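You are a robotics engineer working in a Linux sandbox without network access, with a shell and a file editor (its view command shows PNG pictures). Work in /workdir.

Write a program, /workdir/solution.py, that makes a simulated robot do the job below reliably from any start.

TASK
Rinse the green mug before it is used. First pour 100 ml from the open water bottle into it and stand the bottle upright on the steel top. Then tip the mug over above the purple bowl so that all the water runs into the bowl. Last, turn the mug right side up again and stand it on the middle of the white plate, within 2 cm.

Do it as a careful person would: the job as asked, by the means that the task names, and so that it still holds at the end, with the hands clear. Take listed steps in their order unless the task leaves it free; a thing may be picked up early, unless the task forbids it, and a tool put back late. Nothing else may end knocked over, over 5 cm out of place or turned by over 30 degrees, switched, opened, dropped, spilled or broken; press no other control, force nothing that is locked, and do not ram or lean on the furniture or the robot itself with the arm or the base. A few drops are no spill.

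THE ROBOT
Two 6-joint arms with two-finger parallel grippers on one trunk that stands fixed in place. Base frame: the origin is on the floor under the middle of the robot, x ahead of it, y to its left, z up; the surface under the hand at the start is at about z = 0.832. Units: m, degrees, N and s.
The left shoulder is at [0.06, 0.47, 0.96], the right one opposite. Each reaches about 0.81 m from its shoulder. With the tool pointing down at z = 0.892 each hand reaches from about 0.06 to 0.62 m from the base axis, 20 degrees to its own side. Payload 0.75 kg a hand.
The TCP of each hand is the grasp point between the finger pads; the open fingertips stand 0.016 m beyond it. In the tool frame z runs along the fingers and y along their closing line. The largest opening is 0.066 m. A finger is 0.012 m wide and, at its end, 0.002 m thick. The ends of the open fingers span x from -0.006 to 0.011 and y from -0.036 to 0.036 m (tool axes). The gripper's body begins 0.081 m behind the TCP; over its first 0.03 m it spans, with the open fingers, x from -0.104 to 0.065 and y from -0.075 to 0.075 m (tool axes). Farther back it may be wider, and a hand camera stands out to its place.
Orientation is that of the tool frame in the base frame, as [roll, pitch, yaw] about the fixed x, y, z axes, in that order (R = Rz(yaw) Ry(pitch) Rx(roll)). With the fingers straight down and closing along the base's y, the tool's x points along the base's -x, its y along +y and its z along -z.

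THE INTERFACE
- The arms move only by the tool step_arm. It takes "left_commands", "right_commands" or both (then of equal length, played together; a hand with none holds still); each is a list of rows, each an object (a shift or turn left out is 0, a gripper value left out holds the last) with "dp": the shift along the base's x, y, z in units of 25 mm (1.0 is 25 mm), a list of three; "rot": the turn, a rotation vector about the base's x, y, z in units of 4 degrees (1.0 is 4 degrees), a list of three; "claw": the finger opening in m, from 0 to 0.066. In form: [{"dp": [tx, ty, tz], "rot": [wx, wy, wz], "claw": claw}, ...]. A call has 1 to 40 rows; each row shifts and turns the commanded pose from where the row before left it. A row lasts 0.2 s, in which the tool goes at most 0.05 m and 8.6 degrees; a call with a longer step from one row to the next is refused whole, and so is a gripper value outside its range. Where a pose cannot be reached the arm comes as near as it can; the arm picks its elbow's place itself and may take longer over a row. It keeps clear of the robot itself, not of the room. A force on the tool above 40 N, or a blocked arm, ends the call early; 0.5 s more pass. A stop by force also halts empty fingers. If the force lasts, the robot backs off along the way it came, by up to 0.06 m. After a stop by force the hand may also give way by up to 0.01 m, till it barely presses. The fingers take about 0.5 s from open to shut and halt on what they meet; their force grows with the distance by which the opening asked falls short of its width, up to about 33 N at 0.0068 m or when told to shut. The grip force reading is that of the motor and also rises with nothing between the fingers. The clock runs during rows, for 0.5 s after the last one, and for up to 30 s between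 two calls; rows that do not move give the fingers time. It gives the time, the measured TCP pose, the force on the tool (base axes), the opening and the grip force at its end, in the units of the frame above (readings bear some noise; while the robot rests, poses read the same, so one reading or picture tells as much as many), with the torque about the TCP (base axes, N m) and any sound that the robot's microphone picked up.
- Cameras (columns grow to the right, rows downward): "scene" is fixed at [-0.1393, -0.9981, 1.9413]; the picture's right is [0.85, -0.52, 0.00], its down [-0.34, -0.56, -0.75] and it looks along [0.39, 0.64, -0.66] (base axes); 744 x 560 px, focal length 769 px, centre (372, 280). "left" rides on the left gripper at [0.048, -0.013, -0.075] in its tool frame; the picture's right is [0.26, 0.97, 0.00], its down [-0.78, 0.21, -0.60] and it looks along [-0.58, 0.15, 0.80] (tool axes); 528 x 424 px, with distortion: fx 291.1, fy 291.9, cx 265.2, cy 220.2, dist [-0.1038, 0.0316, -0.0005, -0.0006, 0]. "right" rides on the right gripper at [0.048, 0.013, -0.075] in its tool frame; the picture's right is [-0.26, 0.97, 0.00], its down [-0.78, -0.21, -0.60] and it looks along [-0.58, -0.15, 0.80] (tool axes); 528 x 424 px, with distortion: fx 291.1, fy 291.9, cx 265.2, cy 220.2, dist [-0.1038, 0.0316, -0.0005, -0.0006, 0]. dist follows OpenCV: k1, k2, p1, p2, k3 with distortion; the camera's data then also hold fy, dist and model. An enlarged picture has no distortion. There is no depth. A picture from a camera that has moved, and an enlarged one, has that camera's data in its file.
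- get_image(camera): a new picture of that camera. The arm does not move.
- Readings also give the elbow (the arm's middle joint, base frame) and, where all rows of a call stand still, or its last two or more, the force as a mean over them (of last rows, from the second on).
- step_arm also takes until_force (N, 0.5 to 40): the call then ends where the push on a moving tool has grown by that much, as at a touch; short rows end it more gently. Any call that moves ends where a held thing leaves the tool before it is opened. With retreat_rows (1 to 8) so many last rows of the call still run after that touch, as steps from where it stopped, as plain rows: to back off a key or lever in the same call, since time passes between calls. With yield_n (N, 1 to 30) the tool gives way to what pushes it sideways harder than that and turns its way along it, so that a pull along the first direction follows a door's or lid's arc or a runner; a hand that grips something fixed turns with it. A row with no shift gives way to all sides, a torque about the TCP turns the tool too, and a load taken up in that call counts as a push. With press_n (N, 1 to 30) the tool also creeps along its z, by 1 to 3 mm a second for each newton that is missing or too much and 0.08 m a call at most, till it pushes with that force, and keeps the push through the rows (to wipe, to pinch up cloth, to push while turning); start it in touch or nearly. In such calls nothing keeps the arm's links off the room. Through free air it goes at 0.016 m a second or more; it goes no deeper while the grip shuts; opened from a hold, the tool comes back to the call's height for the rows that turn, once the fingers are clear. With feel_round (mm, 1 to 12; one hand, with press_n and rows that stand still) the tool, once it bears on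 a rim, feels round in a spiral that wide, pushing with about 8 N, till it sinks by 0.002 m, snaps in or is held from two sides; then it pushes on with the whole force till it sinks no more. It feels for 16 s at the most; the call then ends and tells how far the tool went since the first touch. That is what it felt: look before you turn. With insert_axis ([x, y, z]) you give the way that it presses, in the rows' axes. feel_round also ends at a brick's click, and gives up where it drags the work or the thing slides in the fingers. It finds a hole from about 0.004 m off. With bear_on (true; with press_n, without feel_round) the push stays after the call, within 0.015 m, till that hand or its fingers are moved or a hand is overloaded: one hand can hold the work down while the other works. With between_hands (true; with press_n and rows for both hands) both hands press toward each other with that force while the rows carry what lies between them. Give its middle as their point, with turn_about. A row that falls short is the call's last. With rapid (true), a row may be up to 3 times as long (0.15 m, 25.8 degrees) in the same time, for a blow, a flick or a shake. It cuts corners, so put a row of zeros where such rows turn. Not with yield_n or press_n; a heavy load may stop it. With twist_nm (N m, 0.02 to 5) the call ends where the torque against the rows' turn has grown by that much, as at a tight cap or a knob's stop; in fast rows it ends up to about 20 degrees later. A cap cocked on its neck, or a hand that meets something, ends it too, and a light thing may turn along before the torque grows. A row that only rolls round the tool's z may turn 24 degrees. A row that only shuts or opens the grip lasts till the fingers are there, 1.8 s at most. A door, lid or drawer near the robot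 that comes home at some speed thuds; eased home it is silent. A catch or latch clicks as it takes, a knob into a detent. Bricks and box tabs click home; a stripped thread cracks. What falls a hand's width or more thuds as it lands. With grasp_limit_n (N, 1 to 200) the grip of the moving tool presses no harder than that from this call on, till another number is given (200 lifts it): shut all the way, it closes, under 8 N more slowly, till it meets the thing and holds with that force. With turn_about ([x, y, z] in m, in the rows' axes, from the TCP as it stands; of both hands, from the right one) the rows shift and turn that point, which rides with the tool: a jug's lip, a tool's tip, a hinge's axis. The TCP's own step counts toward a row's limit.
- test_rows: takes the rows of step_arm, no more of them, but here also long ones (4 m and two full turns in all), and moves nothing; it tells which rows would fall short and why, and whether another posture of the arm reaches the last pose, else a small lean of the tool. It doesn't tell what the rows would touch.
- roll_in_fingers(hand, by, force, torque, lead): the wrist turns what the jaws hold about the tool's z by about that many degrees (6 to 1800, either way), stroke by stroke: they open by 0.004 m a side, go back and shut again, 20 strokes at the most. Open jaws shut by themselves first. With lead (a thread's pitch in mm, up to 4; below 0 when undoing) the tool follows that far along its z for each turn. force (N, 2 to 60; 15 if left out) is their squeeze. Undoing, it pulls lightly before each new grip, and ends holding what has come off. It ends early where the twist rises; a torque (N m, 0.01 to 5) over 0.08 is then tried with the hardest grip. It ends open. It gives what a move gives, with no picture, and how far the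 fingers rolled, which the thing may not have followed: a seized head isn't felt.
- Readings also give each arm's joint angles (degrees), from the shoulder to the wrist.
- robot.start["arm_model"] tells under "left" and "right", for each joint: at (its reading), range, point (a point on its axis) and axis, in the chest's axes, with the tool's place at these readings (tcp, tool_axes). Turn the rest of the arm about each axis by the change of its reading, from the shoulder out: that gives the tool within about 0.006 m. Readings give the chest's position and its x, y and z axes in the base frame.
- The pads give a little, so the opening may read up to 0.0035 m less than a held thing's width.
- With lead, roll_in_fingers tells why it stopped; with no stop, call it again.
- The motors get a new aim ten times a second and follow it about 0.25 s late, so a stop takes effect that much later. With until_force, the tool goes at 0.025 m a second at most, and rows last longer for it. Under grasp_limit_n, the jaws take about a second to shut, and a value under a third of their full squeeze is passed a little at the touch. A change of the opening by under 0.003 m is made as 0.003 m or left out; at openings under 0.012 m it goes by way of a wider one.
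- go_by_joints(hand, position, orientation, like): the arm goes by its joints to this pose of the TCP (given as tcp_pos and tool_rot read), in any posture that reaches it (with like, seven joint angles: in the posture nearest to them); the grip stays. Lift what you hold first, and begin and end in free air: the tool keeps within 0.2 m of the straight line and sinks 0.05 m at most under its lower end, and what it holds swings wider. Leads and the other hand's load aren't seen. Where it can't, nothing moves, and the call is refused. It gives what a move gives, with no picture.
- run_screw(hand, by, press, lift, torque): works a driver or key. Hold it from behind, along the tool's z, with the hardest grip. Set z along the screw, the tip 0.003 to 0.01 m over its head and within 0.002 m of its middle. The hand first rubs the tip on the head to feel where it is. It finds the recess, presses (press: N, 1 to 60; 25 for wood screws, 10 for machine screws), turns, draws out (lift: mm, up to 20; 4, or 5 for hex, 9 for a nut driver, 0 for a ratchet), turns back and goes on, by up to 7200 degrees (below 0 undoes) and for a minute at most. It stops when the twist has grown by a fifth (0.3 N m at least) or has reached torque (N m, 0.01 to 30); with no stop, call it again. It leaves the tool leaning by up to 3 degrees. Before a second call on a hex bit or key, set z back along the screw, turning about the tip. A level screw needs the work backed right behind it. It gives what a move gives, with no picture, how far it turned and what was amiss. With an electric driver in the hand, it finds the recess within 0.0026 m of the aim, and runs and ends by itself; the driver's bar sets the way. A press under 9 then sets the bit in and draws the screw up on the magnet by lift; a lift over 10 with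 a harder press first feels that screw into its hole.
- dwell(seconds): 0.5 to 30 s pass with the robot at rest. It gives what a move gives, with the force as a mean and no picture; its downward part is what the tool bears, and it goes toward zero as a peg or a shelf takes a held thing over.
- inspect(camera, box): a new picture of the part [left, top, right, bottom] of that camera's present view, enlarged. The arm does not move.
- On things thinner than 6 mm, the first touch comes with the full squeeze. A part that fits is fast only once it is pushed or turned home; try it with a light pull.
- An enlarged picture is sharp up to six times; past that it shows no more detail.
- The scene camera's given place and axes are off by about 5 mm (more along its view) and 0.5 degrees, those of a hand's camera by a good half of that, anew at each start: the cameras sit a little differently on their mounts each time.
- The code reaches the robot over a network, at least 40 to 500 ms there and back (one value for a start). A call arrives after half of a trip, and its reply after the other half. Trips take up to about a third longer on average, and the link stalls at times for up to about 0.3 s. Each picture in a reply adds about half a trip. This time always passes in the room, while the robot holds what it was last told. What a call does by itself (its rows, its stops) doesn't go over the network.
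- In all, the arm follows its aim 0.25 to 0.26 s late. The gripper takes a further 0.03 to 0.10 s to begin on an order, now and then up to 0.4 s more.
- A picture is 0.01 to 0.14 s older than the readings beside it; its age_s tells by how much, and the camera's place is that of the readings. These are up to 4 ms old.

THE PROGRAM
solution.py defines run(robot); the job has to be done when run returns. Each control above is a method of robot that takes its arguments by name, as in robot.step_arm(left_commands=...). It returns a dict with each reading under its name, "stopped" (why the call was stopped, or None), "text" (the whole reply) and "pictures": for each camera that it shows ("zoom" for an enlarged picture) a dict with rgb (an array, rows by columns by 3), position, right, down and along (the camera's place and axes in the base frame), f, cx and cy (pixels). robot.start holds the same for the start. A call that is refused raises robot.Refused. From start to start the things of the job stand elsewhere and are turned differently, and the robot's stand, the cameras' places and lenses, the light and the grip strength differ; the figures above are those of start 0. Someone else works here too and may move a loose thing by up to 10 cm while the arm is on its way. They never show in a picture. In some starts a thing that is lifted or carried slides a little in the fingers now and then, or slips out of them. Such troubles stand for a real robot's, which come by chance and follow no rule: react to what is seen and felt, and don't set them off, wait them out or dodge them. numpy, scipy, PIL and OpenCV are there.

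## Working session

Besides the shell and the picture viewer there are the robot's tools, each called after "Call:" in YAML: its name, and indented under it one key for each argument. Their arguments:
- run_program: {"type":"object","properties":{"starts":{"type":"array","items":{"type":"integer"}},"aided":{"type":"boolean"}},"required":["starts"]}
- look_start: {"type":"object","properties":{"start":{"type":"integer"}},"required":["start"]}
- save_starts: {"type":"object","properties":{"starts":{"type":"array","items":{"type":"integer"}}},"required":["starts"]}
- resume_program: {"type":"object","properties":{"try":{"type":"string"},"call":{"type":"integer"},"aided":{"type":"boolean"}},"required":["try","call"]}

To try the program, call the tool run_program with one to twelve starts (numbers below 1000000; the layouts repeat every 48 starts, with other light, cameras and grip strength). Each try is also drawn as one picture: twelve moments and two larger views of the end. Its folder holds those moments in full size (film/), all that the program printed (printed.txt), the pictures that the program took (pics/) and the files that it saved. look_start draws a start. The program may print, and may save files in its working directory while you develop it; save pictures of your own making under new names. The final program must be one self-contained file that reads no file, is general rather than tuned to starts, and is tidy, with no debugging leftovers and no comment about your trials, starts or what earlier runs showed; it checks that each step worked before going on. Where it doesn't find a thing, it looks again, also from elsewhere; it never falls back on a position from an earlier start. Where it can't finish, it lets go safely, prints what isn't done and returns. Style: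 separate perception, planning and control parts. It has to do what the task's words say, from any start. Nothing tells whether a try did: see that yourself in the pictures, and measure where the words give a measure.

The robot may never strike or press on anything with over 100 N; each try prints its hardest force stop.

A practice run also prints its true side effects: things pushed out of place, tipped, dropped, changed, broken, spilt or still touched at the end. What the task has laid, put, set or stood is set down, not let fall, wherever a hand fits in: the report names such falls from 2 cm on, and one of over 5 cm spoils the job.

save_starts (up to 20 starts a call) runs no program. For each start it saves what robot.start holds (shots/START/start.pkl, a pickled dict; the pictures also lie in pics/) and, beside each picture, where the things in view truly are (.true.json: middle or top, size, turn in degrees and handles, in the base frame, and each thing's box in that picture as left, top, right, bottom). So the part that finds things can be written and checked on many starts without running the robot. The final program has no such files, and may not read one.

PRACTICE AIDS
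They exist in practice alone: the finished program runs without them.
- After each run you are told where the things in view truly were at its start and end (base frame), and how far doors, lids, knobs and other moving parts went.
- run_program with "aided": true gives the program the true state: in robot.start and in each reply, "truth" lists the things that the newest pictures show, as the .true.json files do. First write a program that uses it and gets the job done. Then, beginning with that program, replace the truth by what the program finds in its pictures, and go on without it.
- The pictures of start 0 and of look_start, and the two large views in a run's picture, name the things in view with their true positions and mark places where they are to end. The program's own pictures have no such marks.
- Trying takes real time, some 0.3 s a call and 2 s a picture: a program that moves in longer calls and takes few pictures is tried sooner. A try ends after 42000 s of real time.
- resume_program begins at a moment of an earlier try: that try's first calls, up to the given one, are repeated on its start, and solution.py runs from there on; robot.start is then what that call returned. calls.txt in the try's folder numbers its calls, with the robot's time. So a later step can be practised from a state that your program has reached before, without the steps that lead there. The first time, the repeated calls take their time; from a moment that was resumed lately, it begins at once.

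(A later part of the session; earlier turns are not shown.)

```bash
cd /workdir && cat src/d_shapes.py src/e_find.py
```

```text
# ======================================================================================
# Perception: what the things look like
# ======================================================================================

Contrast = namedtuple("Contrast", "inner outer image strength")
Contrast.__doc__ = """Pairs of points, with x towards the camera, between which a map falls by about
`strength`; without outer points the fall is taken to the picture's median. A thing has a set of
contrasts for each way it can look; they tell roughly where it is, and its edges tell exactly."""


def round_edge(pose, radius, height, angles, image, strength, outward=(0.001, 0.0)):
    return Edge(pose(circle(radius, height, angles)),
                pose(circle(radius + outward[0], height + outward[1], angles)), image, strength)


class Mug:
    """Green mug with a white inside; its handle lies along its x."""
    name, radius, height, grid, view_radius = "mug", 0.039, 0.095, (0.005, 0.005, 0.015), 0.062
    foot_radius = 0.037
    white_rim = (0.0376, 0.0935)                 # radius and height at which white turns green
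    handle = np.array([[0.045, 0, 0.079], [0.052, 0, 0.0805], [0.059, 0, 0.079], [0.065, 0, 0.074],
                       [0.069, 0, 0.067], [0.071, 0, 0.058]])       # upper part of its middle line
    handle_width = 0.015
    inner_radii, floor_height = (0.034, 0.0355), 0.005         # inside, at the foot and at the rim
    outline = np.concatenate([circle(0.042, height, np.arange(0.0, 360.0, 20.0)) for height in (0.0, 0.097)] + [[[0.078, 0, 0.06]]])

    @classmethod
    def inner_radius(cls, height):
        return np.interp(height, [0.0, cls.height], cls.inner_radii)

    @classmethod
    def millilitres(cls, level):
        return 1e6 * np.pi * cls.inner_radius(level / 2) ** 2 * max(level - cls.floor_height, 0.0)

    @classmethod
    def contrasts(cls):
        front, around = np.linspace(-75, 75, 9), np.arange(0.0, 360.0, 30.0)
        wall = np.concatenate([circle(0.0388, height, front) for height in (0.09, 0.075)])
        flanks = np.array([[0.0, side, height] for height in (0.05, 0.065, 0.08) for side in (-1, 1)])
        from_aside = [Contrast(wall, None, "green", 0.4),
                      Contrast(wall, circle(0.026, 0.095, np.tile(front, 2)), "green", 0.4),
                      Contrast(flanks * [1, 0.033, 1] + [0.02, 0, 0], flanks * [1, 0.049, 1], "green", 0.3),
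                      Contrast(circle(0.032, 0.095, around), circle(0.039, 0.085, 0 * around), "pale", 40.0)]
        from_above = [Contrast(circle(0.0385, 0.093, around), circle(radius, 0.093, around), "green_nearby", 0.15)
                      for radius in (0.028, 0.05)]
        return [from_aside, from_above]

    @classmethod
    def edges(cls, view, pose):
        eye = pose.inverse()(view.camera.p)
        edges = [round_edge(pose, *cls.white_rim, np.arange(0.0, 360.0, 4.0), view.pale, 30.0)]
        flare = (cls.radius - cls.foot_radius) / cls.height
        heights = np.linspace(0.012, 0.088, 20)[:, None]
        grazing = (cls.foot_radius + eye[2] * flare) / np.hypot(eye[0], eye[1])
        for side in (-1, 1):
            angle = azimuth_of(eye) + side * np.degrees(np.arccos(min(grazing, 1.0)))
            wall = (cls.foot_radius + flare * heights) * heading(angle) + heights * UP
            edges.append(Edge(pose(wall), pose(wall + 0.001 * heading(angle)), view.green_paint, 10.0,
                              grazing < 0.6))
        return edges

    @classmethod
    def handle_edges(cls, view, pose):
        """The handle's two flanks, as they show from above."""
        line = np.concatenate([np.linspace(a, b, 3, endpoint=False) for a, b in zip(cls.handle, cls.handle[1:])])
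        return [Edge(pose(line + [0, side * cls.handle_width / 2, 0]), pose(line + [0, side * cls.handle_width, 0]),
                     view.green_paint, 12.0) for side in (-1, 1)]


class Bowl:
    name, radius, height, grid, view_radius = "bowl", 0.108, 0.095, (0.008, 0.008, 0.015), 0.135

    @classmethod
    def contrasts(cls):
        far, near = np.linspace(80, 280, 16), np.linspace(-60, 60, 6)
        return [[Contrast(circle(0.098, 0.095, far), circle(0.118, 0.095, far), "purple", 0.3),
                 Contrast(circle(0.085, 0.095, near), None, "purple", 0.3)]]

    @classmethod
    def edges(cls, view, pose):
        """The rim, wherever the outer wall does not show beside it."""
        eye, around = pose.inverse()(view.camera.p) - cls.height * UP, np.arange(0.0, 360.0, 3.0)
        rim = round_edge(pose, cls.radius, cls.height - 0.002, around, view.purple, 0.2)
        return [rim._replace(in_sight=heading(around) @ eye - cls.radius < 0.4 * eye[2])]


class Plate:
    name, radius, height, grid, view_radius = "plate", 0.134, 0.025, (0.008, 0.008, 0.015), 0.16
    well_height = 0.009

    @classmethod
    def contrasts(cls):
        around = np.arange(0.0, 360.0, 15.0)
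        return [[Contrast(circle(0.125, 0.024, around), circle(0.143, 0.025, around), "light", 0.3),
                 Contrast(circle(0.08, 0.012, around[::2]), None, "light", 0.3)]]

    @classmethod
    def edges(cls, view, pose):
        return [round_edge(pose, cls.radius, cls.height - 0.002, np.arange(0.0, 360.0, 3.0), view.smooth[..., 2].copy(), 25.0)]


class Lid:
    name, radius, height, grid = "lid", 0.016, 0.013, 0.004

    @classmethod
    def contrasts(cls):
        around = np.arange(0.0, 360.0, 45.0)
        return [[Contrast(circle(0.003, 0.013, around), None, "yellow", 0.8),
                 Contrast(circle(0.011, 0.013, around), circle(0.028, 0.008, around), "yellow", 0.8)]]


class Bottle:
    """Clear bottle, known by the yellow ring round its neck."""
    name, radius, height, grid, view_radius = "bottle", 0.032, 0.213, (0.003, 0.003, 0.015), 0.045
    ring_radius, ring_heights = 0.0155, (0.1972, 0.2008)
    ring = 0.199 * UP
    mouth_radius = 0.012

    @classmethod
    def contrasts(cls):
        near = np.linspace(-120, 120, 12)
        ring = circle(0.0145, 0.199, near)
        return [[Contrast(ring, None, "yellow", 0.5),
                 Contrast(ring, circle(0.022, 0.193, near), "yellow", 0.4),
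                 Contrast(ring, circle(0.004, 0.207, near), "yellow", 0.4)]]

    @classmethod
    def edges(cls, view, pose):
        eye = pose.inverse()(view.camera.p) - cls.ring
        towards, distance = azimuth_of(eye), np.hypot(eye[0], eye[1])
        low, high = cls.ring_heights
        if eye[2] > 0.55 * distance:
            far = np.linspace(92, 130, 8)
            return [round_edge(pose, cls.ring_radius, height, towards + angles, view.yellow_paint, 25.0)
                    for height, angles in ((low, np.linspace(-88, 88, 30)), (high, far), (high, -far))]
        edges = [round_edge(pose, cls.ring_radius, height, towards + np.linspace(-62, 62, 18), view.yellow, 0.3, (0.0, way))
                 for height, way in ((low, -0.001), (high, 0.001))]
        for side in (-1, 1):
            outward = heading(towards + side * np.degrees(np.arccos(min(cls.ring_radius / distance, 1.0))))
            end = cls.ring_radius * outward + np.linspace(low + 0.001, high - 0.0006, 14)[:, None] * UP
            edges.append(Edge(pose(end), pose(end + 0.001 * outward), view.yellow, 0.3))
        return edges


# ======================================================================================
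# Perception: finding things
# ======================================================================================

def lattice(low, high, step):
    axes = [np.arange(a, b + 1e-9, c) for a, b, c in zip(low, high, np.broadcast_to(step, 3))]
    return np.stack(np.meshgrid(*axes, indexing="ij"), axis=-1).reshape(-1, 3)


def contrast_scores(view, contrasts, places, R, stride=1):
    """For each place, how well all of these contrasts show in the picture (1 at best)."""
    towards = (view.camera.p - places) @ R
    towards = unit(towards * [1, 1, 0] + 1e-9)
    frames = np.stack([towards, np.cross(UP, towards), np.broadcast_to(UP, towards.shape)], axis=1) @ R.T
    scores = []
    for contrast in contrasts:
        image = getattr(view, contrast.image)
        inner = view.project(places[:, None] + contrast.inner[::stride] @ frames)
        shown, outside = view.shows(inner), np.median(image[::4, ::4])
        if contrast.outer is not None:
            outer = view.project(places[:, None] + contrast.outer[::stride] @ frames)
            shown, outside = shown & view.shows(outer), view.sample(image, outer)
        fall = (view.sample(image, inner) - outside) / contrast.strength
        merit = 0.9 * np.clip(fall, -1, 1) + 0.033 * np.clip(fall, -3, 3)
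        scores.append(np.sum(merit * shown, axis=1) / np.maximum(shown.sum(axis=1), 0.7 * shown.shape[1]))
    return np.exp(np.mean(np.log(np.maximum(scores, 0.01)), axis=0))


def candidates(view, shape, places, R=np.eye(3), count=3, least=0.25):
    """The likeliest distinct poses of a thing among these places, best first."""
    uv = view.project(places + R[:, 2] * shape.height)
    margin = 0.3 * view.size * (shape.radius > 0.1)
    places = places[np.all((uv > -margin) & (uv < view.size + margin), axis=1)]
    if len(places) == 0:
        return []
    looks = shape.contrasts()
    places = np.concatenate([places[np.argsort(-contrast_scores(view, look, places, R, stride=3))[:1200]] for look in looks])
    scores, found = np.max([contrast_scores(view, look, places, R) for look in looks], axis=0), []
    while len(found) < count and scores.max() > least:
        best = places[np.argmax(scores)]
        found.append(Pose(R, best))
        found[-1].score = scores.max()  #DBG
        scores = np.where(np.linalg.norm(places - best, axis=1) < shape.radius + 0.03, 0.0, scores)
    return found


def refine(view, shape, pose, shift, tilt, with_handle=False):
    """Fit a thing's pose to its edges. `shift` (m, along each axis) and `tilt` are the leeway."""
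    pivot = pose(shape.height * UP)

    def pose_at(x):
        return Pose(pose.R @ rot_z(x[5]), pose.p).turned(pose.R @ [x[3], x[4], 0.0], pivot).shifted(x[:3])

    def edges_at(x):
        trial = pose_at(x)
        return shape.edges(view, trial) + (shape.handle_edges(view, trial) if with_handle else [])

    scale = view.pixels_per_metre(pivot)
    widest = np.clip(1.6 * shape.grid[0] * scale, 4.0, 60.0)
    sigma = [*np.broadcast_to(shift, 3), tilt, tilt, 6.0]
    fit = fit_edges(view, edges_at, np.zeros(6), sigma, np.geomspace(widest, 3.0, 5), noise=max(0.6, 0.00025 * scale))
    return Fit(pose_at(fit.value), fit.support, fit.spread)


FINGER_CORNERS = np.array([[0.0157, 0.0124, -0.015], [0.0094, 0.0002, 0.0148],     # outward of the pad's face
                           [-0.0007, 0.0, 0.0147], [-0.0074, 0.0, -0.020]])


def finger_hulls(width):
    """Points in the tool frame whose hulls cover what the two fingers hide."""
    outline = np.array([[0.0125, -0.002, 0.018], [-0.003, -0.002, 0.018], [0.0125, 0.004, 0.018], [0.029, 0.030, -0.05],
                        [0.021, -0.002, -0.03], [-0.016, -0.002, -0.05], [-0.016, 0.03, -0.05]])
    return [(outline + [0, width / 2, 0]) * [1, side, 1] for side in (-1, 1)]


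def mount_error(view, width):
    """How far a hand's camera sits from its given place, judged by the fingers in its picture.

    `view` is in the tool frame.
    """
    def edges_at(error):
        edges = []
        for side in (-1, 1):
            corners = (FINGER_CORNERS + [0, width / 2, 0]) * [1, side, 1] - error
            for a, b, shares, outward in ((1, 0, np.linspace(0.12, 1, 16), [0, 0, 1]), (1, 2, np.linspace(0.2, 0.8, 5), [0, -side, 0]),
                                          (2, 3, np.linspace(0.1, 1, 16), [0, -side, 0])):
                line = corners[a] + shares[:, None] * (corners[b] - corners[a])
                edges.append(Edge(line, line + 0.002 * np.array(outward), view.dark, 0.35))
        return edges

    fit = fit_edges(view, edges_at, np.zeros(3), [0.0025] * 3, (20, 12, 6, 3), noise=0.8)
    print("mount", fit.value * 1e3, fit.support)  #DBG
    return fit.value if fit.support > 0.5 else np.zeros(3)


def handle_yaw(view, mug):
    """The mug's pose turned so that its x lies along the handle, seen from above; or None."""
    turns = np.arange(0.0, 360.0, 2.0)
    line = Mug.handle[1:5]

    def greenness(side):
        points = np.stack([mug((line + [0, side, 0]) @ rot_z(turn).T) for turn in turns])
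        uv = view.project(points)
        return np.where(view.shows(uv), np.clip(view.sample(view.green, uv) / 0.4, 0.0, 1.3), 0.0).mean(axis=1)

    scores = (greenness(-0.003) + greenness(0.003) - greenness(-0.012) - greenness(0.012)) / 2
    print("    handle score", scores.max().round(2))  #DBG
    return Pose(mug.R @ rot_z(turns[np.argmax(scores)]), mug.p) if scores.max() > 0.35 else None


def bottle_from_aside(view, expected, reach):
    """Where the bottle stands, by the bearing and the width of its ring in an undistorted picture
    taken from about the ring's height; or None."""
    yellow = (view.yellow > np.median(view.yellow) + 0.4).astype(np.uint8)
    _, labels, stats, _ = cv2.connectedComponentsWithStats(cv2.morphologyEx(yellow, cv2.MORPH_OPEN, np.ones((3, 3))))
    ahead = azimuth_of(expected.p - view.camera.p)
    for label in 1 + np.argsort(-stats[1:, cv2.CC_STAT_AREA])[:6]:
        pixels = np.argwhere(labels == label)[:, ::-1] + 0.5
        rays = np.column_stack([(pixels - view.centre) / view.focal, np.ones(len(pixels))]) @ view.camera.R.T @ rot_z(ahead)
        right, left = np.percentile(np.degrees(np.arctan2(rays[:, 1], rays[:, 0])), [0.2, 99.8])
        distance = Bottle.ring_radius / np.sin(np.radians(max(left - right, 0.5) / 2))
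        rise = np.median(rays[:, 2] / np.hypot(rays[:, 0], rays[:, 1])) * (distance - 0.8 * Bottle.ring_radius)
        guess = Pose(p=view.camera.p + distance * heading(ahead + (left + right) / 2) + rise * UP - Bottle.ring)
        if np.linalg.norm(guess.p - expected.p) < reach + 0.03:
            fit = refine(view, Bottle, guess, 0.01, 4.0)
            print("  aside", guess.p, fit.value(Bottle.ring) - Bottle.ring, round(fit.support, 2))  #DBG
            place = fit.value(Bottle.ring) - Bottle.ring
            if fit.support > 0.42 and np.linalg.norm(place - expected.p) < reach:
                return Pose(p=place)
    return None


def levelled(pose, pivot):
    """The pose of a standing thing, its seeming tilt taken for an error in the hand's orientation."""
    upright = pose.turned(np.degrees(np.cross(pose.axis, UP)), pivot)
    return standing(upright.p, upright.yaw, upright.p[2])


def held_mug(view, tool, in_hand):
    """The mug's pose in the tool frame, allowing for it to have swung or slid in the fingers; or None."""
    pinch = tool([0.004, 0.0, -0.005])
    fits = [refine(view, Mug, (tool @ in_hand).turned(angle * tool.R[:, 1], pinch), 0.006, 5.0, with_handle=True)
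            for angle in (0.0, -8.0, 8.0, -16.0, 16.0, -25.0, -34.0)]
    best = max(fits, key=lambda fit: fit.support)
    print("  held", [round(f.support, 2) for f in fits], to_rotvec((tool.inverse() @ best.value).R @ in_hand.R.T), (tool.inverse() @ best.value).p - in_hand.p)  #DBG
    draw(view, Mug.edges(view, best.value) + Mug.handle_edges(view, best.value), "held")  #DBG
    return tool.inverse() @ best.value if best.support > 0.45 else None


class WaterGauge:
    """Finds the water's edge on the mug's far wall, where a blue tint ends that a first picture lacks."""
    HEIGHTS = np.arange(-0.002, 0.075, 0.00025)

    def __init__(self, view, mug):
        far = azimuth_of(mug.inverse()(view.camera.p)) + np.linspace(140.0, 220.0, 60)
        self.wall = mug(np.stack([circle(Mug.inner_radius(height), height, far) for height in self.HEIGHTS]))
        self.first = self.tint(view)

    def tint(self, view):
        return view.sample(view.blue, view.project(self.wall))

    def millilitres(self, view):
        """What the mug holds, or None if no new edge shows."""
        profile = np.median(self.tint(view) - self.first, axis=1)
        means = np.convolve(profile, np.full(12, 1 / 12), "valid")          # over 3 mm
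        below, above = means[:-20], means[20:]                              # 2 mm are left between
        best = int(np.argmax(below - above))
        step = below[best] - above[best]
        shares = np.clip((profile[best + 8:best + 24] - above[best]) / max(step, 1e-6), 0.0, 1.0)
        level = np.interp(best + 7.5 + shares.sum(), np.arange(len(profile)), self.HEIGHTS)
        self.step, self.level = step, level  #DBG
        return Mug.millilitres(level) if step > 0.035 and level > Mug.floor_height - 0.002 else None
```

```bash
cd /workdir && cat src/f_kin.py src/g_plan.py
```

```text
# ======================================================================================
# Planning: kinematics and clearance
# ======================================================================================

FINGERTIP = np.array([0.004, 0.0, 0.015])        # midway between the fingers' ends, in the tool frame


class Trouble(Exception):
    """A step did not work out."""


class Linkage:
    """Kinematics and rough body of one arm."""
    UPPER_ARM, FOREARM, HAND, ELBOW_OFFSET = 0.3059, 0.300, 0.1997, 11.31
    LOW = np.array([-175.0, -104.0, 2.0, -175.0, -105.0, -175.0])
    HIGH = np.array([175.0, 70.0, 178.0, 175.0, 126.0, 175.0])

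    def __init__(self, side):
        self.sign = 1.0 if side == "right" else -1.0
        self.shoulder = np.array([0.06, -0.47 * self.sign, 0.96])
        self.camera = np.array([0.048, 0.013 * self.sign, -0.075])
        self.hand_balls = np.array(                                # x, y, z, radius in the tool frame
            [[0.003, side * 0.034, 0.008, 0.008] for side in (-1, 1)]
            + [[0.004, side * 0.040, -0.018, 0.013] for side in (-1, 1)]
            + [[0.000, side * 0.045, -0.055, 0.021] for side in (-1, 1)]
            + [[0.000, y, -0.100, 0.022] for y in (-0.056, -0.02, 0.02, 0.056)]
            + [[0.047, 0.013 * self.sign, -0.090, 0.022], [-0.082, 0.0, -0.112, 0.031], [-0.045, 0.0, -0.12, 0.02],
               [0.0, 0.0, -0.135, 0.036], [0.0, 0.0, -0.17, 0.036]])

    def chain(self, q):
        """Elbow, wrist and tool pose at these joint angles."""
        base = rot_z(self.sign * q[0])
        elbow = self.shoulder + base @ rot_y(q[1] + self.ELBOW_OFFSET)[:, 2] * self.UPPER_ARM
        forearm = base @ rot_y(q[1] + q[2])
        wrist = elbow + forearm[:, 2] * self.FOREARM
        R = forearm @ rot_z(self.sign * q[3]) @ rot_y(q[4]) @ rot_z(self.sign * q[5])
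        return elbow, wrist, Pose(R, wrist + self.HAND * R[:, 2])

    def tool(self, q):
        return self.chain(q)[2]

    def postures(self, tool):
        """The two joint vectors that give this tool pose, whatever their limits; none if too far."""
        reach = tool.p - self.HAND * tool.axis - self.shoulder
        span, a, b = np.linalg.norm(reach), self.UPPER_ARM, self.FOREARM
        if not 0.05 < span < a + b - 1e-4:
            return []
        azimuth = azimuth_of(reach)
        lean = np.degrees(np.arccos(reach[2] / span) - np.arccos((a * a + span * span - b * b) / (2 * a * span)))
        bend = 180.0 - np.degrees(np.arccos((a * a + b * b - span * span) / (2 * a * b)))
        M = (rot_z(azimuth) @ rot_y(lean + bend)).T @ tool.R
        return [np.array([self.sign * azimuth, lean - self.ELBOW_OFFSET, bend + self.ELBOW_OFFSET,
                          self.sign * azimuth_of(flip * M[:, 2]), flip * np.degrees(np.arccos(np.clip(M[2, 2], -1, 1))),
                          self.sign * azimuth_of(flip * M[2, :] * [-1, 1, 0])]) for flip in (1, -1)]

    def slack(self, q):
        """Degrees left to the nearest joint limit; 2.5 mm of unused reach count as one."""
        span = (self.UPPER_ARM + self.FOREARM) * np.cos(np.radians(q[2] - self.ELBOW_OFFSET) / 2)
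        return min(np.min(q - self.LOW), np.min(self.HIGH - q), (0.603 - span) / 0.0025, 160.0 - q[2])

    def track(self, start, tools):
        """Joint vectors that follow these tool poses from `start` on, or None where they can't."""
        path = [start]
        for tool in tools:
            options = [path[-1] + wrap(q - path[-1]) for q in self.postures(tool)]
            q = min(options, key=lambda q: np.abs(q - path[-1]).sum(), default=None)
            if q is None or self.slack(q) < min(0.0, self.slack(start)) - 0.5 or np.abs(q - path[-1]).max() > 40.0:
                return None
            path.append(q)
        return path[1:]

    def balls(self, q):
        """The arm as balls: rows of x, y, z, radius."""
        elbow, wrist, tool = self.chain(q)
        links = np.concatenate([np.linspace(self.shoulder, elbow, 5)[2:], np.linspace(elbow, wrist, 7)[1:]])
        return np.concatenate([np.column_stack([links, np.full(len(links), 0.04)]), placed(self.hand_balls, tool)])


def placed(balls, pose):
    return np.column_stack([pose(balls[:, :3]), balls[:, 3]])


def lathe(profile):
    """Balls that line a round thing, from rows of (radius, height)."""
    points = np.concatenate([circle(radius - 0.006, height, np.arange(0.0, 360.0, 45.0)) for radius, height in profile])
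    return np.column_stack([points, np.full(len(points), 0.007)])


BODIES = {Mug: lathe([(0.037, 0.007), (0.038, 0.05), (0.039, 0.088)]),
          Bottle: lathe([(0.032, 0.007), (0.032, 0.07), (0.032, 0.135), (0.023, 0.16), (0.015, 0.185), (0.015, 0.206)])}

POSTS = {Mug: [(0.0, 0.039, 0.095), (0.06, 0.018, 0.085)],       # upright cylinders: x, radius, height
         Bottle: [(0.0, 0.032, 0.16), (0.0, 0.02, 0.213)],
         Bowl: [(0.0, 0.125, 0.095)], Plate: [(0.0, 0.134, 0.025)], Lid: [(0.0, 0.016, 0.013)]}


class Room:
    """What a moving arm has to keep clear of."""
    WALL_X = 0.875
    TAP = np.array([0.76, -0.72, 0.16, 1.19])                      # x, y, radius, z of its top

    def __init__(self, things, other_arm=None):
        self.things, self.other_arm = things, other_arm
        self.posts = np.array([self.TAP] + [[*pose([x, 0.0, 0.0])[:2], radius, pose.p[2] + height] for shape, pose in things.items()
                                            for x, radius, height in POSTS[shape]])

    def having(self, shape, pose):
        return Room({**self.things, shape: pose}, self.other_arm)

    def without(self, *shapes):
        return Room({shape: pose for shape, pose in self.things.items() if shape not in shapes}, self.other_arm)

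    def clearance(self, balls, with_top=True):
        points, radii = balls[:, :3], balls[:, 3]
        aside = np.linalg.norm(points[:, None, :2] - self.posts[:, :2], axis=2) - self.posts[:, 2]
        above = points[:, None, 2] - self.posts[:, 3]
        outside = np.hypot(np.maximum(aside, 0), np.maximum(above, 0)) + np.minimum(np.maximum(aside, above), 0)
        gaps = [outside.min(axis=1), self.WALL_X - points[:, 0]]
        if with_top:
            gaps.append(points[:, 2] - TOP_Z)
        if self.other_arm is not None:
            apart = np.linalg.norm(points[:, None] - self.other_arm[:, :3], axis=2) - self.other_arm[:, 3]
            gaps.append(apart.min(axis=1) - 0.02)
        return float(np.min(np.array(gaps) - radii))


def glide(*poses, step=0.02, turn=6.0):
    """Closely spaced poses along straight lines through these; the first is left out."""
    path = []
    for a, b in zip(poses, poses[1:]):
        distance, angle = a.gap(b)
        count = int(np.ceil(max(distance / step, angle / turn, 1e-6)))
        path += [a.toward(b, k / count) for k in range(1, count + 1)]
    return path


def joint_line(*postures, step=6.0):
    path = []
    for a, b in zip(postures, postures[1:]):
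        path += list(np.linspace(a, b, int(np.abs(b - a).max() / step) + 2)[1:])
    return path


def free_route(linkage, room, start, goal, margin=0.04):
    """Postures between which an empty arm swings from `start` to `goal`, or None."""
    def raised(q, by):
        return q - [0.0, by, 0.3 * by, 0.0, 0.0, 0.0]

    needed = min(margin, *(room.clearance(linkage.balls(q)) - 0.005 for q in (start, goal)))
    routes = [[goal]] + [[raised(start, by), raised(goal, by), goal] for by in (12.0, 25.0, 40.0)]
    for route in routes:
        if all(linkage.slack(q) > -0.5 + min(0.0, linkage.slack(start)) and room.clearance(linkage.balls(q)) > needed
               for q in joint_line(start, *route)):
            return route
    return None


def pointing(azimuth, pitch, camera_above):
    """Tool orientation with the fingers towards `azimuth`, `pitch` below level, closing level."""
    return rot_z(azimuth) @ rot_y(90.0 + pitch) @ rot_z(180.0 if camera_above else 0.0)


def gazing(linkage, target, azimuth, elevation, distance, above_fingers=0.0):
    """Tool pose whose camera sees `target` between the fingertips, or some degrees above them."""
    R = pointing(azimuth, elevation - 26.0 + above_fingers, camera_above=True)
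    sight = R @ rot_y(above_fingers) @ unit(FINGERTIP - linkage.camera)
    return Pose(R, target - distance * sight - R @ linkage.camera)


# ======================================================================================
# Planning: the moves of the job
# ======================================================================================

Trial = namedtuple("Trial", "ease postures")
Trial.__doc__ = """How much room a path leaves to joint limits and things (1: ample), and its postures."""
IMPOSSIBLE = Trial(-1.0, None)

SAFE_FRONT_X = 0.32                              # the top surely reaches this near
STEEP_PITCHES, LOW_PITCHES = (65.0, 55.0, 75.0, 85.0, 45.0), (40.0, 47.0, 55.0)
BOTTLE_GRIP_HEIGHT, BOTTLE_LIFT = 0.122, 0.06
BOTTLE_APPROACH = ((0.15, 0.19), (0.07, 0.212), (0.0, 0.228), (0.0, BOTTLE_GRIP_HEIGHT))   # short of the axis, height
POUR_TILTS = np.arange(0.0, 111.0, 10.0)
TIP_TILTS = np.arange(0.0, 141.0, 10.0)
TIPS = ((0.0, 0.0, 12.0, 1), (0.0, -15.0, 20.0, 1), (0.025, -15.0, 15.0, 1),       # short of the bowl's middle,
        (0.04, -15.0, 12.0, 1), (0.0, 0.0, 12.0, -1), (0.025, -15.0, 15.0, -1))     # slant, turn of the hand, side


def try_path(linkage, room, tools, start=None, load=None):
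    """Try a path through these tool poses, from `start` or else from the better posture.

    `load` is what the hand holds, as balls in the tool frame.
    """
    tools = [tools[0]] + glide(*tools, step=0.035, turn=11.0)
    best = IMPOSSIBLE
    for first in linkage.postures(tools[0]) if start is None else [start]:
        path = linkage.track(first, tools) if start is not None or linkage.slack(first) > 0 else None
        if path is None:
            continue
        gap = min(room.clearance(linkage.balls(q)) for q in path)
        if load is not None:
            gap = min(gap, *(room.clearance(placed(load, tool), with_top=False) for tool in tools))
        ease = min(gap / 0.028, min(map(linkage.slack, path)) / 10.0, 0.2 + min(abs(q[4]) for q in path) / 18.0)
        best = max(best, Trial(ease, path), key=lambda trial: trial.ease)
    return best


def first_good(options, what):
    """The first of these (ease, plan) pairs with ample room, else the roomiest that will do."""
    best = (0.3, None)
    for option in options:
        best = max(best, option, key=lambda pair: pair[0])
        if best[0] >= 0.95:
            break
    print("    plan", what, round(best[0], 2))  #DBG
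    if best[1] is None:
        raise Trouble(f"found no way to {what}")
    return best[1]


def bearing(linkage, place):
    return azimuth_of(place - linkage.shoulder)


def lifted_clear(room, tool, balls, gap):
    """The tool pose raised until these balls, given in its frame, clear everything by `gap`."""
    for _ in range(40):
        if room.clearance(placed(balls, tool)) >= gap:
            break
        tool = tool.shifted(0.005 * UP)
    return tool


def load_of(shape, in_hand):
    return placed(BODIES[shape], in_hand)


def gaze_options(linkage, room, target, elevation, distance, turns, above_fingers=0.0):
    for turn in turns:
        tool = gazing(linkage, target, bearing(linkage, target) + turn, elevation, distance, above_fingers)
        trial = try_path(linkage, room, [tool])
        yield trial.ease, trial.postures and trial.postures[0]


def lookout_options(linkage, room, target):
    """Postures, higher than any of the things, from which a hand's camera surveys the top."""
    for elevation, distance in ((72.0, 0.46), (60.0, 0.50)):
        yield from gaze_options(linkage, room, target, elevation, distance, (0.0, 25.0, -25.0), above_fingers=6.0)


def handle_grasp(pitch):
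    """Tool pose, in the mug's frame, with the fingers flat along the flanks of the handle's upper
    arm and their ends against the wall below it, which keeps the mug from swinging down."""
    R = pointing(180.0, pitch, camera_above=True)
    out, up = (np.interp(pitch, [40.0, 70.0, 90.0], values) for values in ([0.039, 0.042, 0.062], [0.057, 0.048, 0.042]))
    return Pose(R, [out, 0.0, up] - R @ FINGERTIP)


def handle_approach(linkage, mug, pitch):
    """Two tool poses that show rim and handle, one just above the handle, and the grasp."""
    grasp, sight = handle_grasp(pitch), pointing(180.0, pitch + 22.0, camera_above=True)[:, 2]
    looks = [Pose(grasp.R, [0.015, 0.0, 0.09] - distance * sight - grasp.R @ (linkage.camera * [1, 0, 1]))
             for distance in (0.185, 0.145)]
    return [mug @ tool for tool in (*looks, grasp.shifted([0.018, 0.0, 0.035]), grasp)]


def way_off_handle(mug, in_hand):
    """Tool poses that take the open fingers off the handle and to where the whole mug shows."""
    return [mug @ in_hand.inverse().shifted(shift) for shift in ([0.018, 0.0, 0.03], [0.04, 0.0, 0.11])]


def carry_path(tool, goal, lift):
    return [tool, tool.shifted(lift * UP), goal.shifted(lift * UP), goal]


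def mug_move_options(linkage, room, mug, goal):
    """Ways to take the mug from above and stand it at `goal`: first posture, pitch and lift."""
    room = room.without(Mug)
    for pitch in STEEP_PITCHES:
        grasp = handle_grasp(pitch)
        for lift in (0.06, 0.13):
            tools = handle_approach(linkage, mug, pitch)[:-1] + carry_path(mug @ grasp, goal @ grasp, lift)
            trial = try_path(linkage, room, tools + way_off_handle(goal, grasp.inverse()), load=load_of(Mug, grasp.inverse()))
            yield trial.ease, trial.postures and (trial.postures[0], pitch, lift)


def mug_take_options(linkage, room, mug):
    """Ways to take the mug: first posture and pitch."""
    for pitch in LOW_PITCHES + STEEP_PITCHES:
        trial = try_path(linkage, room.without(Mug), handle_approach(linkage, mug, pitch))
        yield trial.ease, trial.postures and (trial.postures[0], pitch)


def tip_path(room, linkage, in_hand, yaw, direction, short):
    """Tool poses that turn the held mug over towards `direction`, its lip over the bowl."""
    lip = circle(Mug.radius, Mug.height, direction - yaw)
    balls = np.concatenate([linkage.hand_balls, load_of(Mug, in_hand)])
    bowl, path = room.things[Bowl].p, []
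    for tilt in TIP_TILTS:
        R = from_rotvec(tilt * heading(direction + 90.0)) @ rot_z(yaw)
        back = (short + 0.07 * max(0.0, 1.0 - tilt / 45.0)) * heading(bearing(linkage, bowl))
        place = bowl - back - 0.018 * heading(direction) + (Bowl.height + 0.03) * UP
        path.append(lifted_clear(room, Pose(R, place - R @ lip) @ in_hand.inverse(), balls, 0.03))
    return path


def tip_options(linkage, room, before, in_hand, start=None):
    """Ways to go on from the tool poses `before` and empty the held mug over the bowl."""
    room, load = room.without(Mug), load_of(Mug, in_hand)
    for short, slant, turn, side in TIPS:
        ahead = bearing(linkage, room.things[Bowl].p) + side * turn
        tipping = tip_path(room, linkage, in_hand, ahead + 180.0, ahead - side * (90.0 - slant), short)
        upright = standing((before[-1] @ in_hand).p, (before[-1] @ in_hand).yaw, (tipping[0] @ in_hand).p[2])
        way = [upright @ in_hand.inverse(), tipping[0]]
        trial = try_path(linkage, room, before + way + tipping[1:], start, load)
        yield trial.ease, trial.postures and (trial.postures[0], way, tipping)


def set_down_options(linkage, room, start, in_hand, place, height):
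    """Ways to bring the held mug, level at first, to `height` over this place, and to leave it there."""
    room, tool, load = room.without(Mug), linkage.tool(start), load_of(Mug, in_hand)
    for turn in (30.0, 15.0, 45.0, 0.0, 65.0, -20.0, -40.0):
        mug = standing(place, bearing(linkage, place) + 180.0 + turn, place[2])
        hover = mug.shifted(height * UP) @ in_hand.inverse()
        way = [Pose(hover.R, [*hover.p[:2], max(tool.p[2], hover.p[2])]), hover]
        trial = try_path(linkage, room, [tool, *way], start, load)
        if trial.postures:
            leaving = [hover, mug @ in_hand.inverse(), *way_off_handle(mug, in_hand)]
            yield min(trial.ease, try_path(linkage, room, leaving, trial.postures[-1]).ease), (way, mug.yaw)


def bottle_grasp(azimuth, short=0.0, height=BOTTLE_GRIP_HEIGHT):
    return Pose(pointing(azimuth, 0.0, camera_above=False), height * UP - short * heading(azimuth))


def bottle_approach(bottle, azimuth):
    """Tool poses that come up to the bottle's neck and slide down over its shoulder to the grasp."""
    return [standing(bottle.p, z=bottle.p[2]) @ bottle_grasp(azimuth, *stage) for stage in BOTTLE_APPROACH]


def pour_pose(mug, ahead, tilt, lip_height):
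    """Pose of the bottle as it leans to the left of `ahead`, its mouth nearing the mug's middle."""
    towards = heading(ahead + 90.0)
    R = from_rotvec(-tilt * heading(ahead)) @ rot_z(ahead)
    short = 0.012 + 0.13 * max(0.0, 1.0 - tilt / 50.0)
    return Pose(R, mug.p - short * towards + lip_height * UP - R @ [0.0, Bottle.mouth_radius, Bottle.height])


def lip_heights(linkage, room, ahead):
    """For each of the pouring tilts, how high the bottle's lip has to be for all to stay clear."""
    grasp, mug = bottle_grasp(0.0), room.things[Mug]
    balls = np.concatenate([linkage.hand_balls, load_of(Bottle, grasp.inverse())])
    heights = []
    for tilt in POUR_TILTS:
        lowest = max(Mug.height + 0.025, Bottle.height * np.cos(np.radians(tilt)))
        tool = pour_pose(mug, ahead, tilt, lowest) @ grasp
        gap = np.interp(tilt, [40.0, 60.0], [0.045, 0.028])
        rise = max(lifted_clear(room.without(Mug), tool, balls, gap).p[2], lifted_clear(room, tool, balls, 0.018).p[2])
        heights.append(lowest + rise - tool.p[2])
    return np.maximum.accumulate(heights[::-1])[::-1]


Pour = namedtuple("Pour", "ahead lip_heights")


def pour_options(linkage, room, before=(), start=None):
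    """Ways to go on from the tool poses `before` and pour from the held bottle into the mug."""
    room, mug, grasp = room.without(Bottle), room.things[Mug], bottle_grasp(0.0)
    for turn in (-10.0, -25.0, 5.0, -40.0, 20.0):
        ahead = bearing(linkage, mug.p) + turn
        pour = Pour(ahead, lip_heights(linkage, room, ahead))
        tools = [pour_pose(mug, ahead, *pair) @ grasp for pair in zip(POUR_TILTS, pour.lip_heights)]
        trial = try_path(linkage, room.without(Mug), [*before, *tools], start, load_of(Bottle, grasp.inverse()))
        yield trial.ease, trial.postures and (trial.postures[0], pour)


def bottle_options(linkage, room):
    """Ways to take the bottle so that it can be poured: first posture and azimuth of the fingers."""
    bottle = room.things[Bottle]
    for turn in (30.0, 45.0, 60.0, 75.0, 90.0, 105.0, 15.0, 0.0, -30.0, -60.0):
        azimuth = bearing(linkage, bottle.p) + turn
        tools = bottle_approach(bottle, azimuth)
        tools.append(tools[-1].shifted(BOTTLE_LIFT * UP))
        if try_path(linkage, room.without(Bottle), tools).ease > 0.3:
            ease, plan = max(pour_options(linkage, room, tools), key=lambda pair: pair[0])
            yield ease, plan and (plan[0], azimuth)


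def watch_options(linkage, room):
    """Postures from which a hand's camera sees into the mug while it is filled."""
    rim = room.things[Mug](Mug.height * UP)
    return gaze_options(linkage, room, rim, 60.0, 0.29, (35.0, 25.0, 50.0, -30.0, 65.0, -50.0))


def rinse_options(linkage, room, mug):
    """Ways to take the filled mug so that it can be emptied: first posture and pitch."""
    for pitch in LOW_PITCHES:
        tools = handle_approach(linkage, mug, pitch)
        if try_path(linkage, room.without(Mug), tools).ease > 0.3:
            for ease, plan in tip_options(linkage, room, tools, handle_grasp(pitch).inverse()):
                yield ease, plan and (plan[0], pitch)


def best_ease(options, enough=0.95):
    best = -1.0
    for ease, _ in options:
        best = max(best, ease)
        if best >= enough:
            break
    return best


def filling_ease(left, right, room, mug):
    """How well the mug can be filled, watched and taken up again at this pose, in the left arm's room."""
    room = room.having(Mug, mug)
    steps = (pour_options(right, Room(room.things)), watch_options(left, room), rinse_options(left, room, mug))
    if any(best_ease(options, 0.3) < 0.3 for options in steps):
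        return -1.0
    return best_ease(bottle_options(right, Room(room.things)))


def filling_place_options(left, right, room):
    """Free places on the top, between the things, at which the mug can be filled."""
    mug, others = room.things[Mug], room.without(Mug)
    centres = np.array([pose.p for pose in room.things.values()])
    places = lattice(np.minimum(centres.min(axis=0), [SAFE_FRONT_X, 1.0, 1.0]), centres.max(axis=0), 0.015)
    gaps = np.array([others.clearance(np.array([[*place, Mug.radius]]), with_top=False) for place in places])

    def distances(point):
        return np.linalg.norm((places - point)[:, :2], axis=1)

    cost = (0.3 * distances(mug.p) + 3.0 * np.maximum(0.06 - gaps, 0.0)
            + 2.5 * np.maximum(distances(right.shoulder) - 0.70, 0.0) + 2.0 * np.maximum(distances(left.shoulder) - 0.64, 0.0)
            + 2.0 * np.maximum(0.24 - distances(room.things[Bottle].p), 0.0))
    cost[gaps < 0.03] = np.inf
    for _ in range(14):
        if np.isinf(cost.min()):
            return
        place, gap = places[np.argmin(cost)], gaps[np.argmin(cost)]
        cost[distances(place) < 0.04] = np.inf
        for turn in (40.0, 65.0, 20.0):
            goal = standing(place, bearing(left, place) + 180.0 + turn)
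            ease = min(best_ease(mug_move_options(left, room, mug, goal)), gap / 0.045)
            if ease > 0.3:
                yield min(ease, filling_ease(left, right, room, goal)), goal
                break
```

```bash
cd /workdir && cat src/h_arm.py src/i_work.py
```

```text
# ======================================================================================
# Control: arms and cameras
# ======================================================================================

class Blocked(Trouble):
    """A move was stopped by a force or a lost hold."""


class Lost(Trouble):
    """A thing is not, or no longer, where it was expected."""


class Arm:
    """One arm. Its joints are soft and stick, so commands are made to lead the wanted pose."""
    STICTION = np.array([0.15, 0.55, 0.4, 0.2, 0.2, 0.2])          # degrees that a joint trails by
    OPEN = 0.066

    def __init__(self, robot, side):
        self.robot, self.side, self.linkage = robot, side, Linkage(side)
        self.read(robot.start)
        self.command, self.lead, self.direction = self.pose, np.zeros(6), np.zeros(6)
        self.home, self.camera = self.joints, Camera(robot, self)

    def read(self, reply):
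        reading = {key[len(self.side) + 1:]: value for key, value in reply.items() if key.startswith(self.side)}
        self.pose = Pose(Rotation.from_euler("xyz", reading["tool_rot"], degrees=True).as_matrix(), reading["tcp_pos"])
        self.width, self.force = reading["width"], np.array(reading["ft_force"])
        self.joints = self.nearest_posture(self.pose, np.delete(reading["joint angles"], 2))
        self.stopped, self.time = reply.get("stopped"), reply["time_s"]

    def nearest_posture(self, tool, near):
        options = [near + wrap(q - near) for q in self.linkage.postures(tool)]
        return next((q for q in options if np.abs(q - near).max() < 8.0), near)

    def balls(self):
        return self.linkage.balls(self.joints)

    def rest(self, seconds):
        self.read(self.robot.dwell(seconds=seconds))

    def send(self, commands, **options):
        """Play commanded tool poses, one to a row."""
        for first in range(0, len(commands), 40):
            batch = commands[first:first + 40]
            rows = [{"dp": ((b.p - a.p) / 0.025).tolist(), "rot": (to_rotvec(b.R @ a.R.T) / 4.0).tolist()}
                    for a, b in zip([self.command] + batch, batch)]
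            self.read(self.robot.step_arm(**{self.side + "_commands": rows}, **options))
            if self.stopped:
                self.command = self.linkage.tool(self.joints + self.lead)
                return
            self.command = batch[-1]
        self.lead = self.nearest_posture(self.command, self.joints + self.lead) - self.joints

    def follow(self, tools, **options):
        """Lead the tool through these closely spaced poses."""
        path = self.linkage.track(self.joints, tools)
        if path is None:
            raise Trouble(f"the {self.side} arm cannot follow its path")
        commands, before, was = [self.command], self.joints, self.direction
        for q in path:
            moving = np.abs(q - before) > 0.06
            self.direction, before = np.where(moving, np.sign(q - before), self.direction), np.where(moving, q, before)
            commands.append(self.linkage.tool(q + self.lead + self.STICTION * (self.direction - was)))
        self.send(glide(*commands, step=0.045, turn=8.0), **options)
        if self.stopped and "until_force" not in options:
            raise Blocked(f"the {self.side} arm was stopped: {self.stopped}")

    def move(self, *tools, step=0.02, turn=6.0):
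        self.follow(glide(self.pose, *tools, step=step, turn=turn))

    def settle(self, tool, within=0.002, tries=4):
        """Work off what the joints' friction has left of the way to this pose."""
        for _ in range(tries):
            distance, angle = self.pose.gap(tool)
            if distance < within and angle < 1.5:
                break
            self.move(tool, step=0.01)
        print("    settled", self.side, np.round((self.pose.p - tool.p) * 1e3, 1), round(self.pose.gap(tool)[1], 1), _, "lead", self.lead.round(1))  #DBG

    def swing(self, route):
        """Go by the joints through these postures; a leg that is refused is gone in halves."""
        for goal in route:
            tool, start = self.linkage.tool(goal), self.joints
            try:
                self.read(self.robot.go_by_joints(hand=self.side, position=tool.p.tolist(), orientation=euler_of(tool.R),
                                                  like=np.insert(goal, 2, 0.0).tolist()))
            except self.robot.Refused as refusal:
                print("    refused", refusal)  #DBG
                if np.abs(goal - start).max() < 15.0:
                    raise Trouble(f"the {self.side} arm cannot swing there: {refusal}") from refusal
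                self.swing([(start + goal) / 2, goal])
                continue
            self.direction = np.sign(np.round(goal - start))
            self.command, self.lead = tool, np.clip(goal - self.joints, -2.0, 2.0)
            if self.stopped:
                self.command = self.linkage.tool(self.joints + self.lead)
                raise Blocked(f"the {self.side} arm was stopped: {self.stopped}")

    def grip(self, width, force=200.0):
        self.read(self.robot.step_arm(**{self.side + "_commands": [{"claw": width}, {}, {}]}, grasp_limit_n=force))

    def lower_to_touch(self, depth):
        """Lower the tool by at most `depth` until it is held up. Tells whether it was."""
        goal = self.pose.shifted(-depth * UP)
        for _ in range(8):
            height = self.pose.p[2]
            self.follow(glide(Pose(goal.R, [*goal.p[:2], height]), goal, step=0.003), until_force=4.0)
            print("    touch", self.side, self.pose.p, self.force, self.stopped)  #DBG
            if not self.stopped:
                return False
            if height - self.pose.p[2] < 0.0025:
                return True
        return False


class Camera:
    """The scene camera, or the camera on an arm's hand."""

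    def __init__(self, robot, arm=None):
        self.robot, self.arm, self.name = robot, arm, arm.side if arm else "scene"
        self.first = View(robot.start["pictures"][self.name], arm.pose.inverse() if arm else Pose())
        self.mount_error = mount_error(self.first, arm.width) if arm else None
        self.blocked_by = []                     # point sets in the tool frame that hide the room

    def view(self, picture):
        if self.arm is None:
            return View(picture)
        tool = self.arm.pose
        hidden = [tool(hull) for hull in finger_hulls(self.arm.width) + self.blocked_by]
        return View(picture, Pose(p=tool.R @ self.mount_error), hidden)

    def look(self):
        return self.view(self.robot.get_image(camera=self.name)["pictures"][self.name])

    def look_closely(self, centre, radius):
        """An enlarged picture of the ball with this centre and radius."""
        local = self.arm.pose.inverse()(centre) if self.arm else centre
        size = self.first.size
        half = np.clip(radius * self.first.pixels_per_metre(local), size[1] / 12, size[1] / 2) * size / size[1]
        middle = np.clip(self.first.project(local), half, size - half)
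        box = np.concatenate([middle - half, middle + half]).round().astype(int).tolist()
        return self.view(self.robot.inspect(camera=self.name, box=box)["pictures"]["zoom"])

    def sight(self, shape, places, R=np.eye(3)):
        """The thing's pose as this camera sees it among these places, or None.

        Places that all lie at one height tell that the height is known."""
        level = np.ptp(places[:, 2]) == 0.0
        shift, tilt = ([0.02, 0.02, 0.003 if level else 0.02], 4.0) if self.arm else ([0.02, 0.02, 0.0005], 0.7)
        for guess in candidates(self.look(), shape, places, R):
            close = self.look_closely(guess(0.9 * shape.height * UP), shape.view_radius)
            fit = refine(close, shape, guess, shift, tilt)
            print("  sight", self.name, shape.name, round(guess.score, 2), guess.p, "fit", fit.value.p, round(fit.value.tilt, 1), round(fit.support, 2), (fit.spread * [1e3, 1e3, 1e3, 1, 1, 1]).round(1))  #DBG
            draw(close, shape.edges(close, fit.value), shape.name)  #DBG
            if fit.support > 0.55 and fit.spread[:3].max() < 0.006:
                return fit.value
        return None

    def sight_near(self, shape, pose, reach, rise=0.03):
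        """Look for a thing around this pose; a hand's camera may see it too high or low by `rise`."""
        spread = np.array([reach, reach, rise if self.arm else 0.0])
        return self.sight(shape, pose.p + lattice(-spread, spread, shape.grid), pose.R)


# ======================================================================================
# Control: the workplace
# ======================================================================================

class Workplace:
    """The arms, the scene camera, and where the things were last seen."""
    AREA = ([0.17, -0.58, TOP_Z], [0.88, 0.55, TOP_Z])
    LOOKOUTS = {Mug: (("left", 0.34, 0.27), ("left", 0.40, 0.05), ("left", 0.55, 0.25), ("right", 0.50, -0.10)),
                Plate: (("right", 0.42, -0.03), ("left", 0.42, 0.05)),
                Bowl: (("left", 0.62, 0.22), ("left", 0.60, 0.05), ("right", 0.62, -0.05)),
                Bottle: (("right", 0.36, -0.30), ("right", 0.40, -0.15), ("right", 0.40, -0.42))}

    def __init__(self, robot):
        self.left, self.right = Arm(robot, "left"), Arm(robot, "right")
        self.scene = Camera(robot)
        self.things = {}

    def room(self, arm):
        return Room(dict(self.things), (self.right if arm is self.left else self.left).balls())

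    def go_to(self, arm, posture):
        route = free_route(arm.linkage, self.room(arm), arm.joints, posture)
        if route is None:
            raise Trouble(f"the {arm.side} arm has no free way")
        arm.swing(route)

    def go_home(self, arm):
        if np.abs(arm.joints - arm.home).max() > 3.0:
            self.go_to(arm, arm.home)

    def survey(self):
        for shape in (Bottle, Mug, Plate, Bowl):
            self.find(shape)
        self.find_lid()

    def find(self, shape):
        """Search with the scene camera, then with the hands' cameras from high above."""
        places = lattice(*self.AREA, shape.grid)
        pose = self.scene.sight(shape, places)
        for side, x, y in self.LOOKOUTS[shape]:
            if pose is None:
                pose = self.look_out(getattr(self, side), shape, np.array([x, y, TOP_Z]), places)
        if pose is None:
            raise Trouble(f"the {shape.name} was not found")
        self.things[shape] = standing(pose.p)

    def look_out(self, arm, shape, target, places):
        try:
            self.go_to(arm, first_good(lookout_options(arm.linkage, self.room(arm), target), "look around"))
        except Trouble:
            return None
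        pose = arm.camera.sight(shape, np.concatenate([places + rise * UP for rise in (-0.018, 0.0, 0.018)]))
        pose = levelled(pose, arm.pose.p) if pose else self.scene.sight(shape, places)
        self.go_home(arm)
        return pose

    def find_lid(self):
        """The bottle's lid only has to be kept clear of; it may be missing or hidden."""
        view, places = self.scene.look(), lattice(*self.AREA, Lid.grid)
        ring = view.project(self.things[Bottle](Bottle.ring))
        found = candidates(view, Lid, places[np.linalg.norm(view.project(places) - ring, axis=1) > 22.0], least=0.55)
        if found:
            self.things[Lid] = found[0]

    def refresh(self, *shapes):
        """Note where these things are now, as far as the scene camera sees them. Tells if it saw all."""
        seen = {shape: self.scene.sight_near(shape, standing(self.things[shape].p), 0.13) for shape in shapes}
        self.things.update({shape: standing(pose.p, self.things[shape].yaw) for shape, pose in seen.items() if pose})
        return all(seen.values())
```

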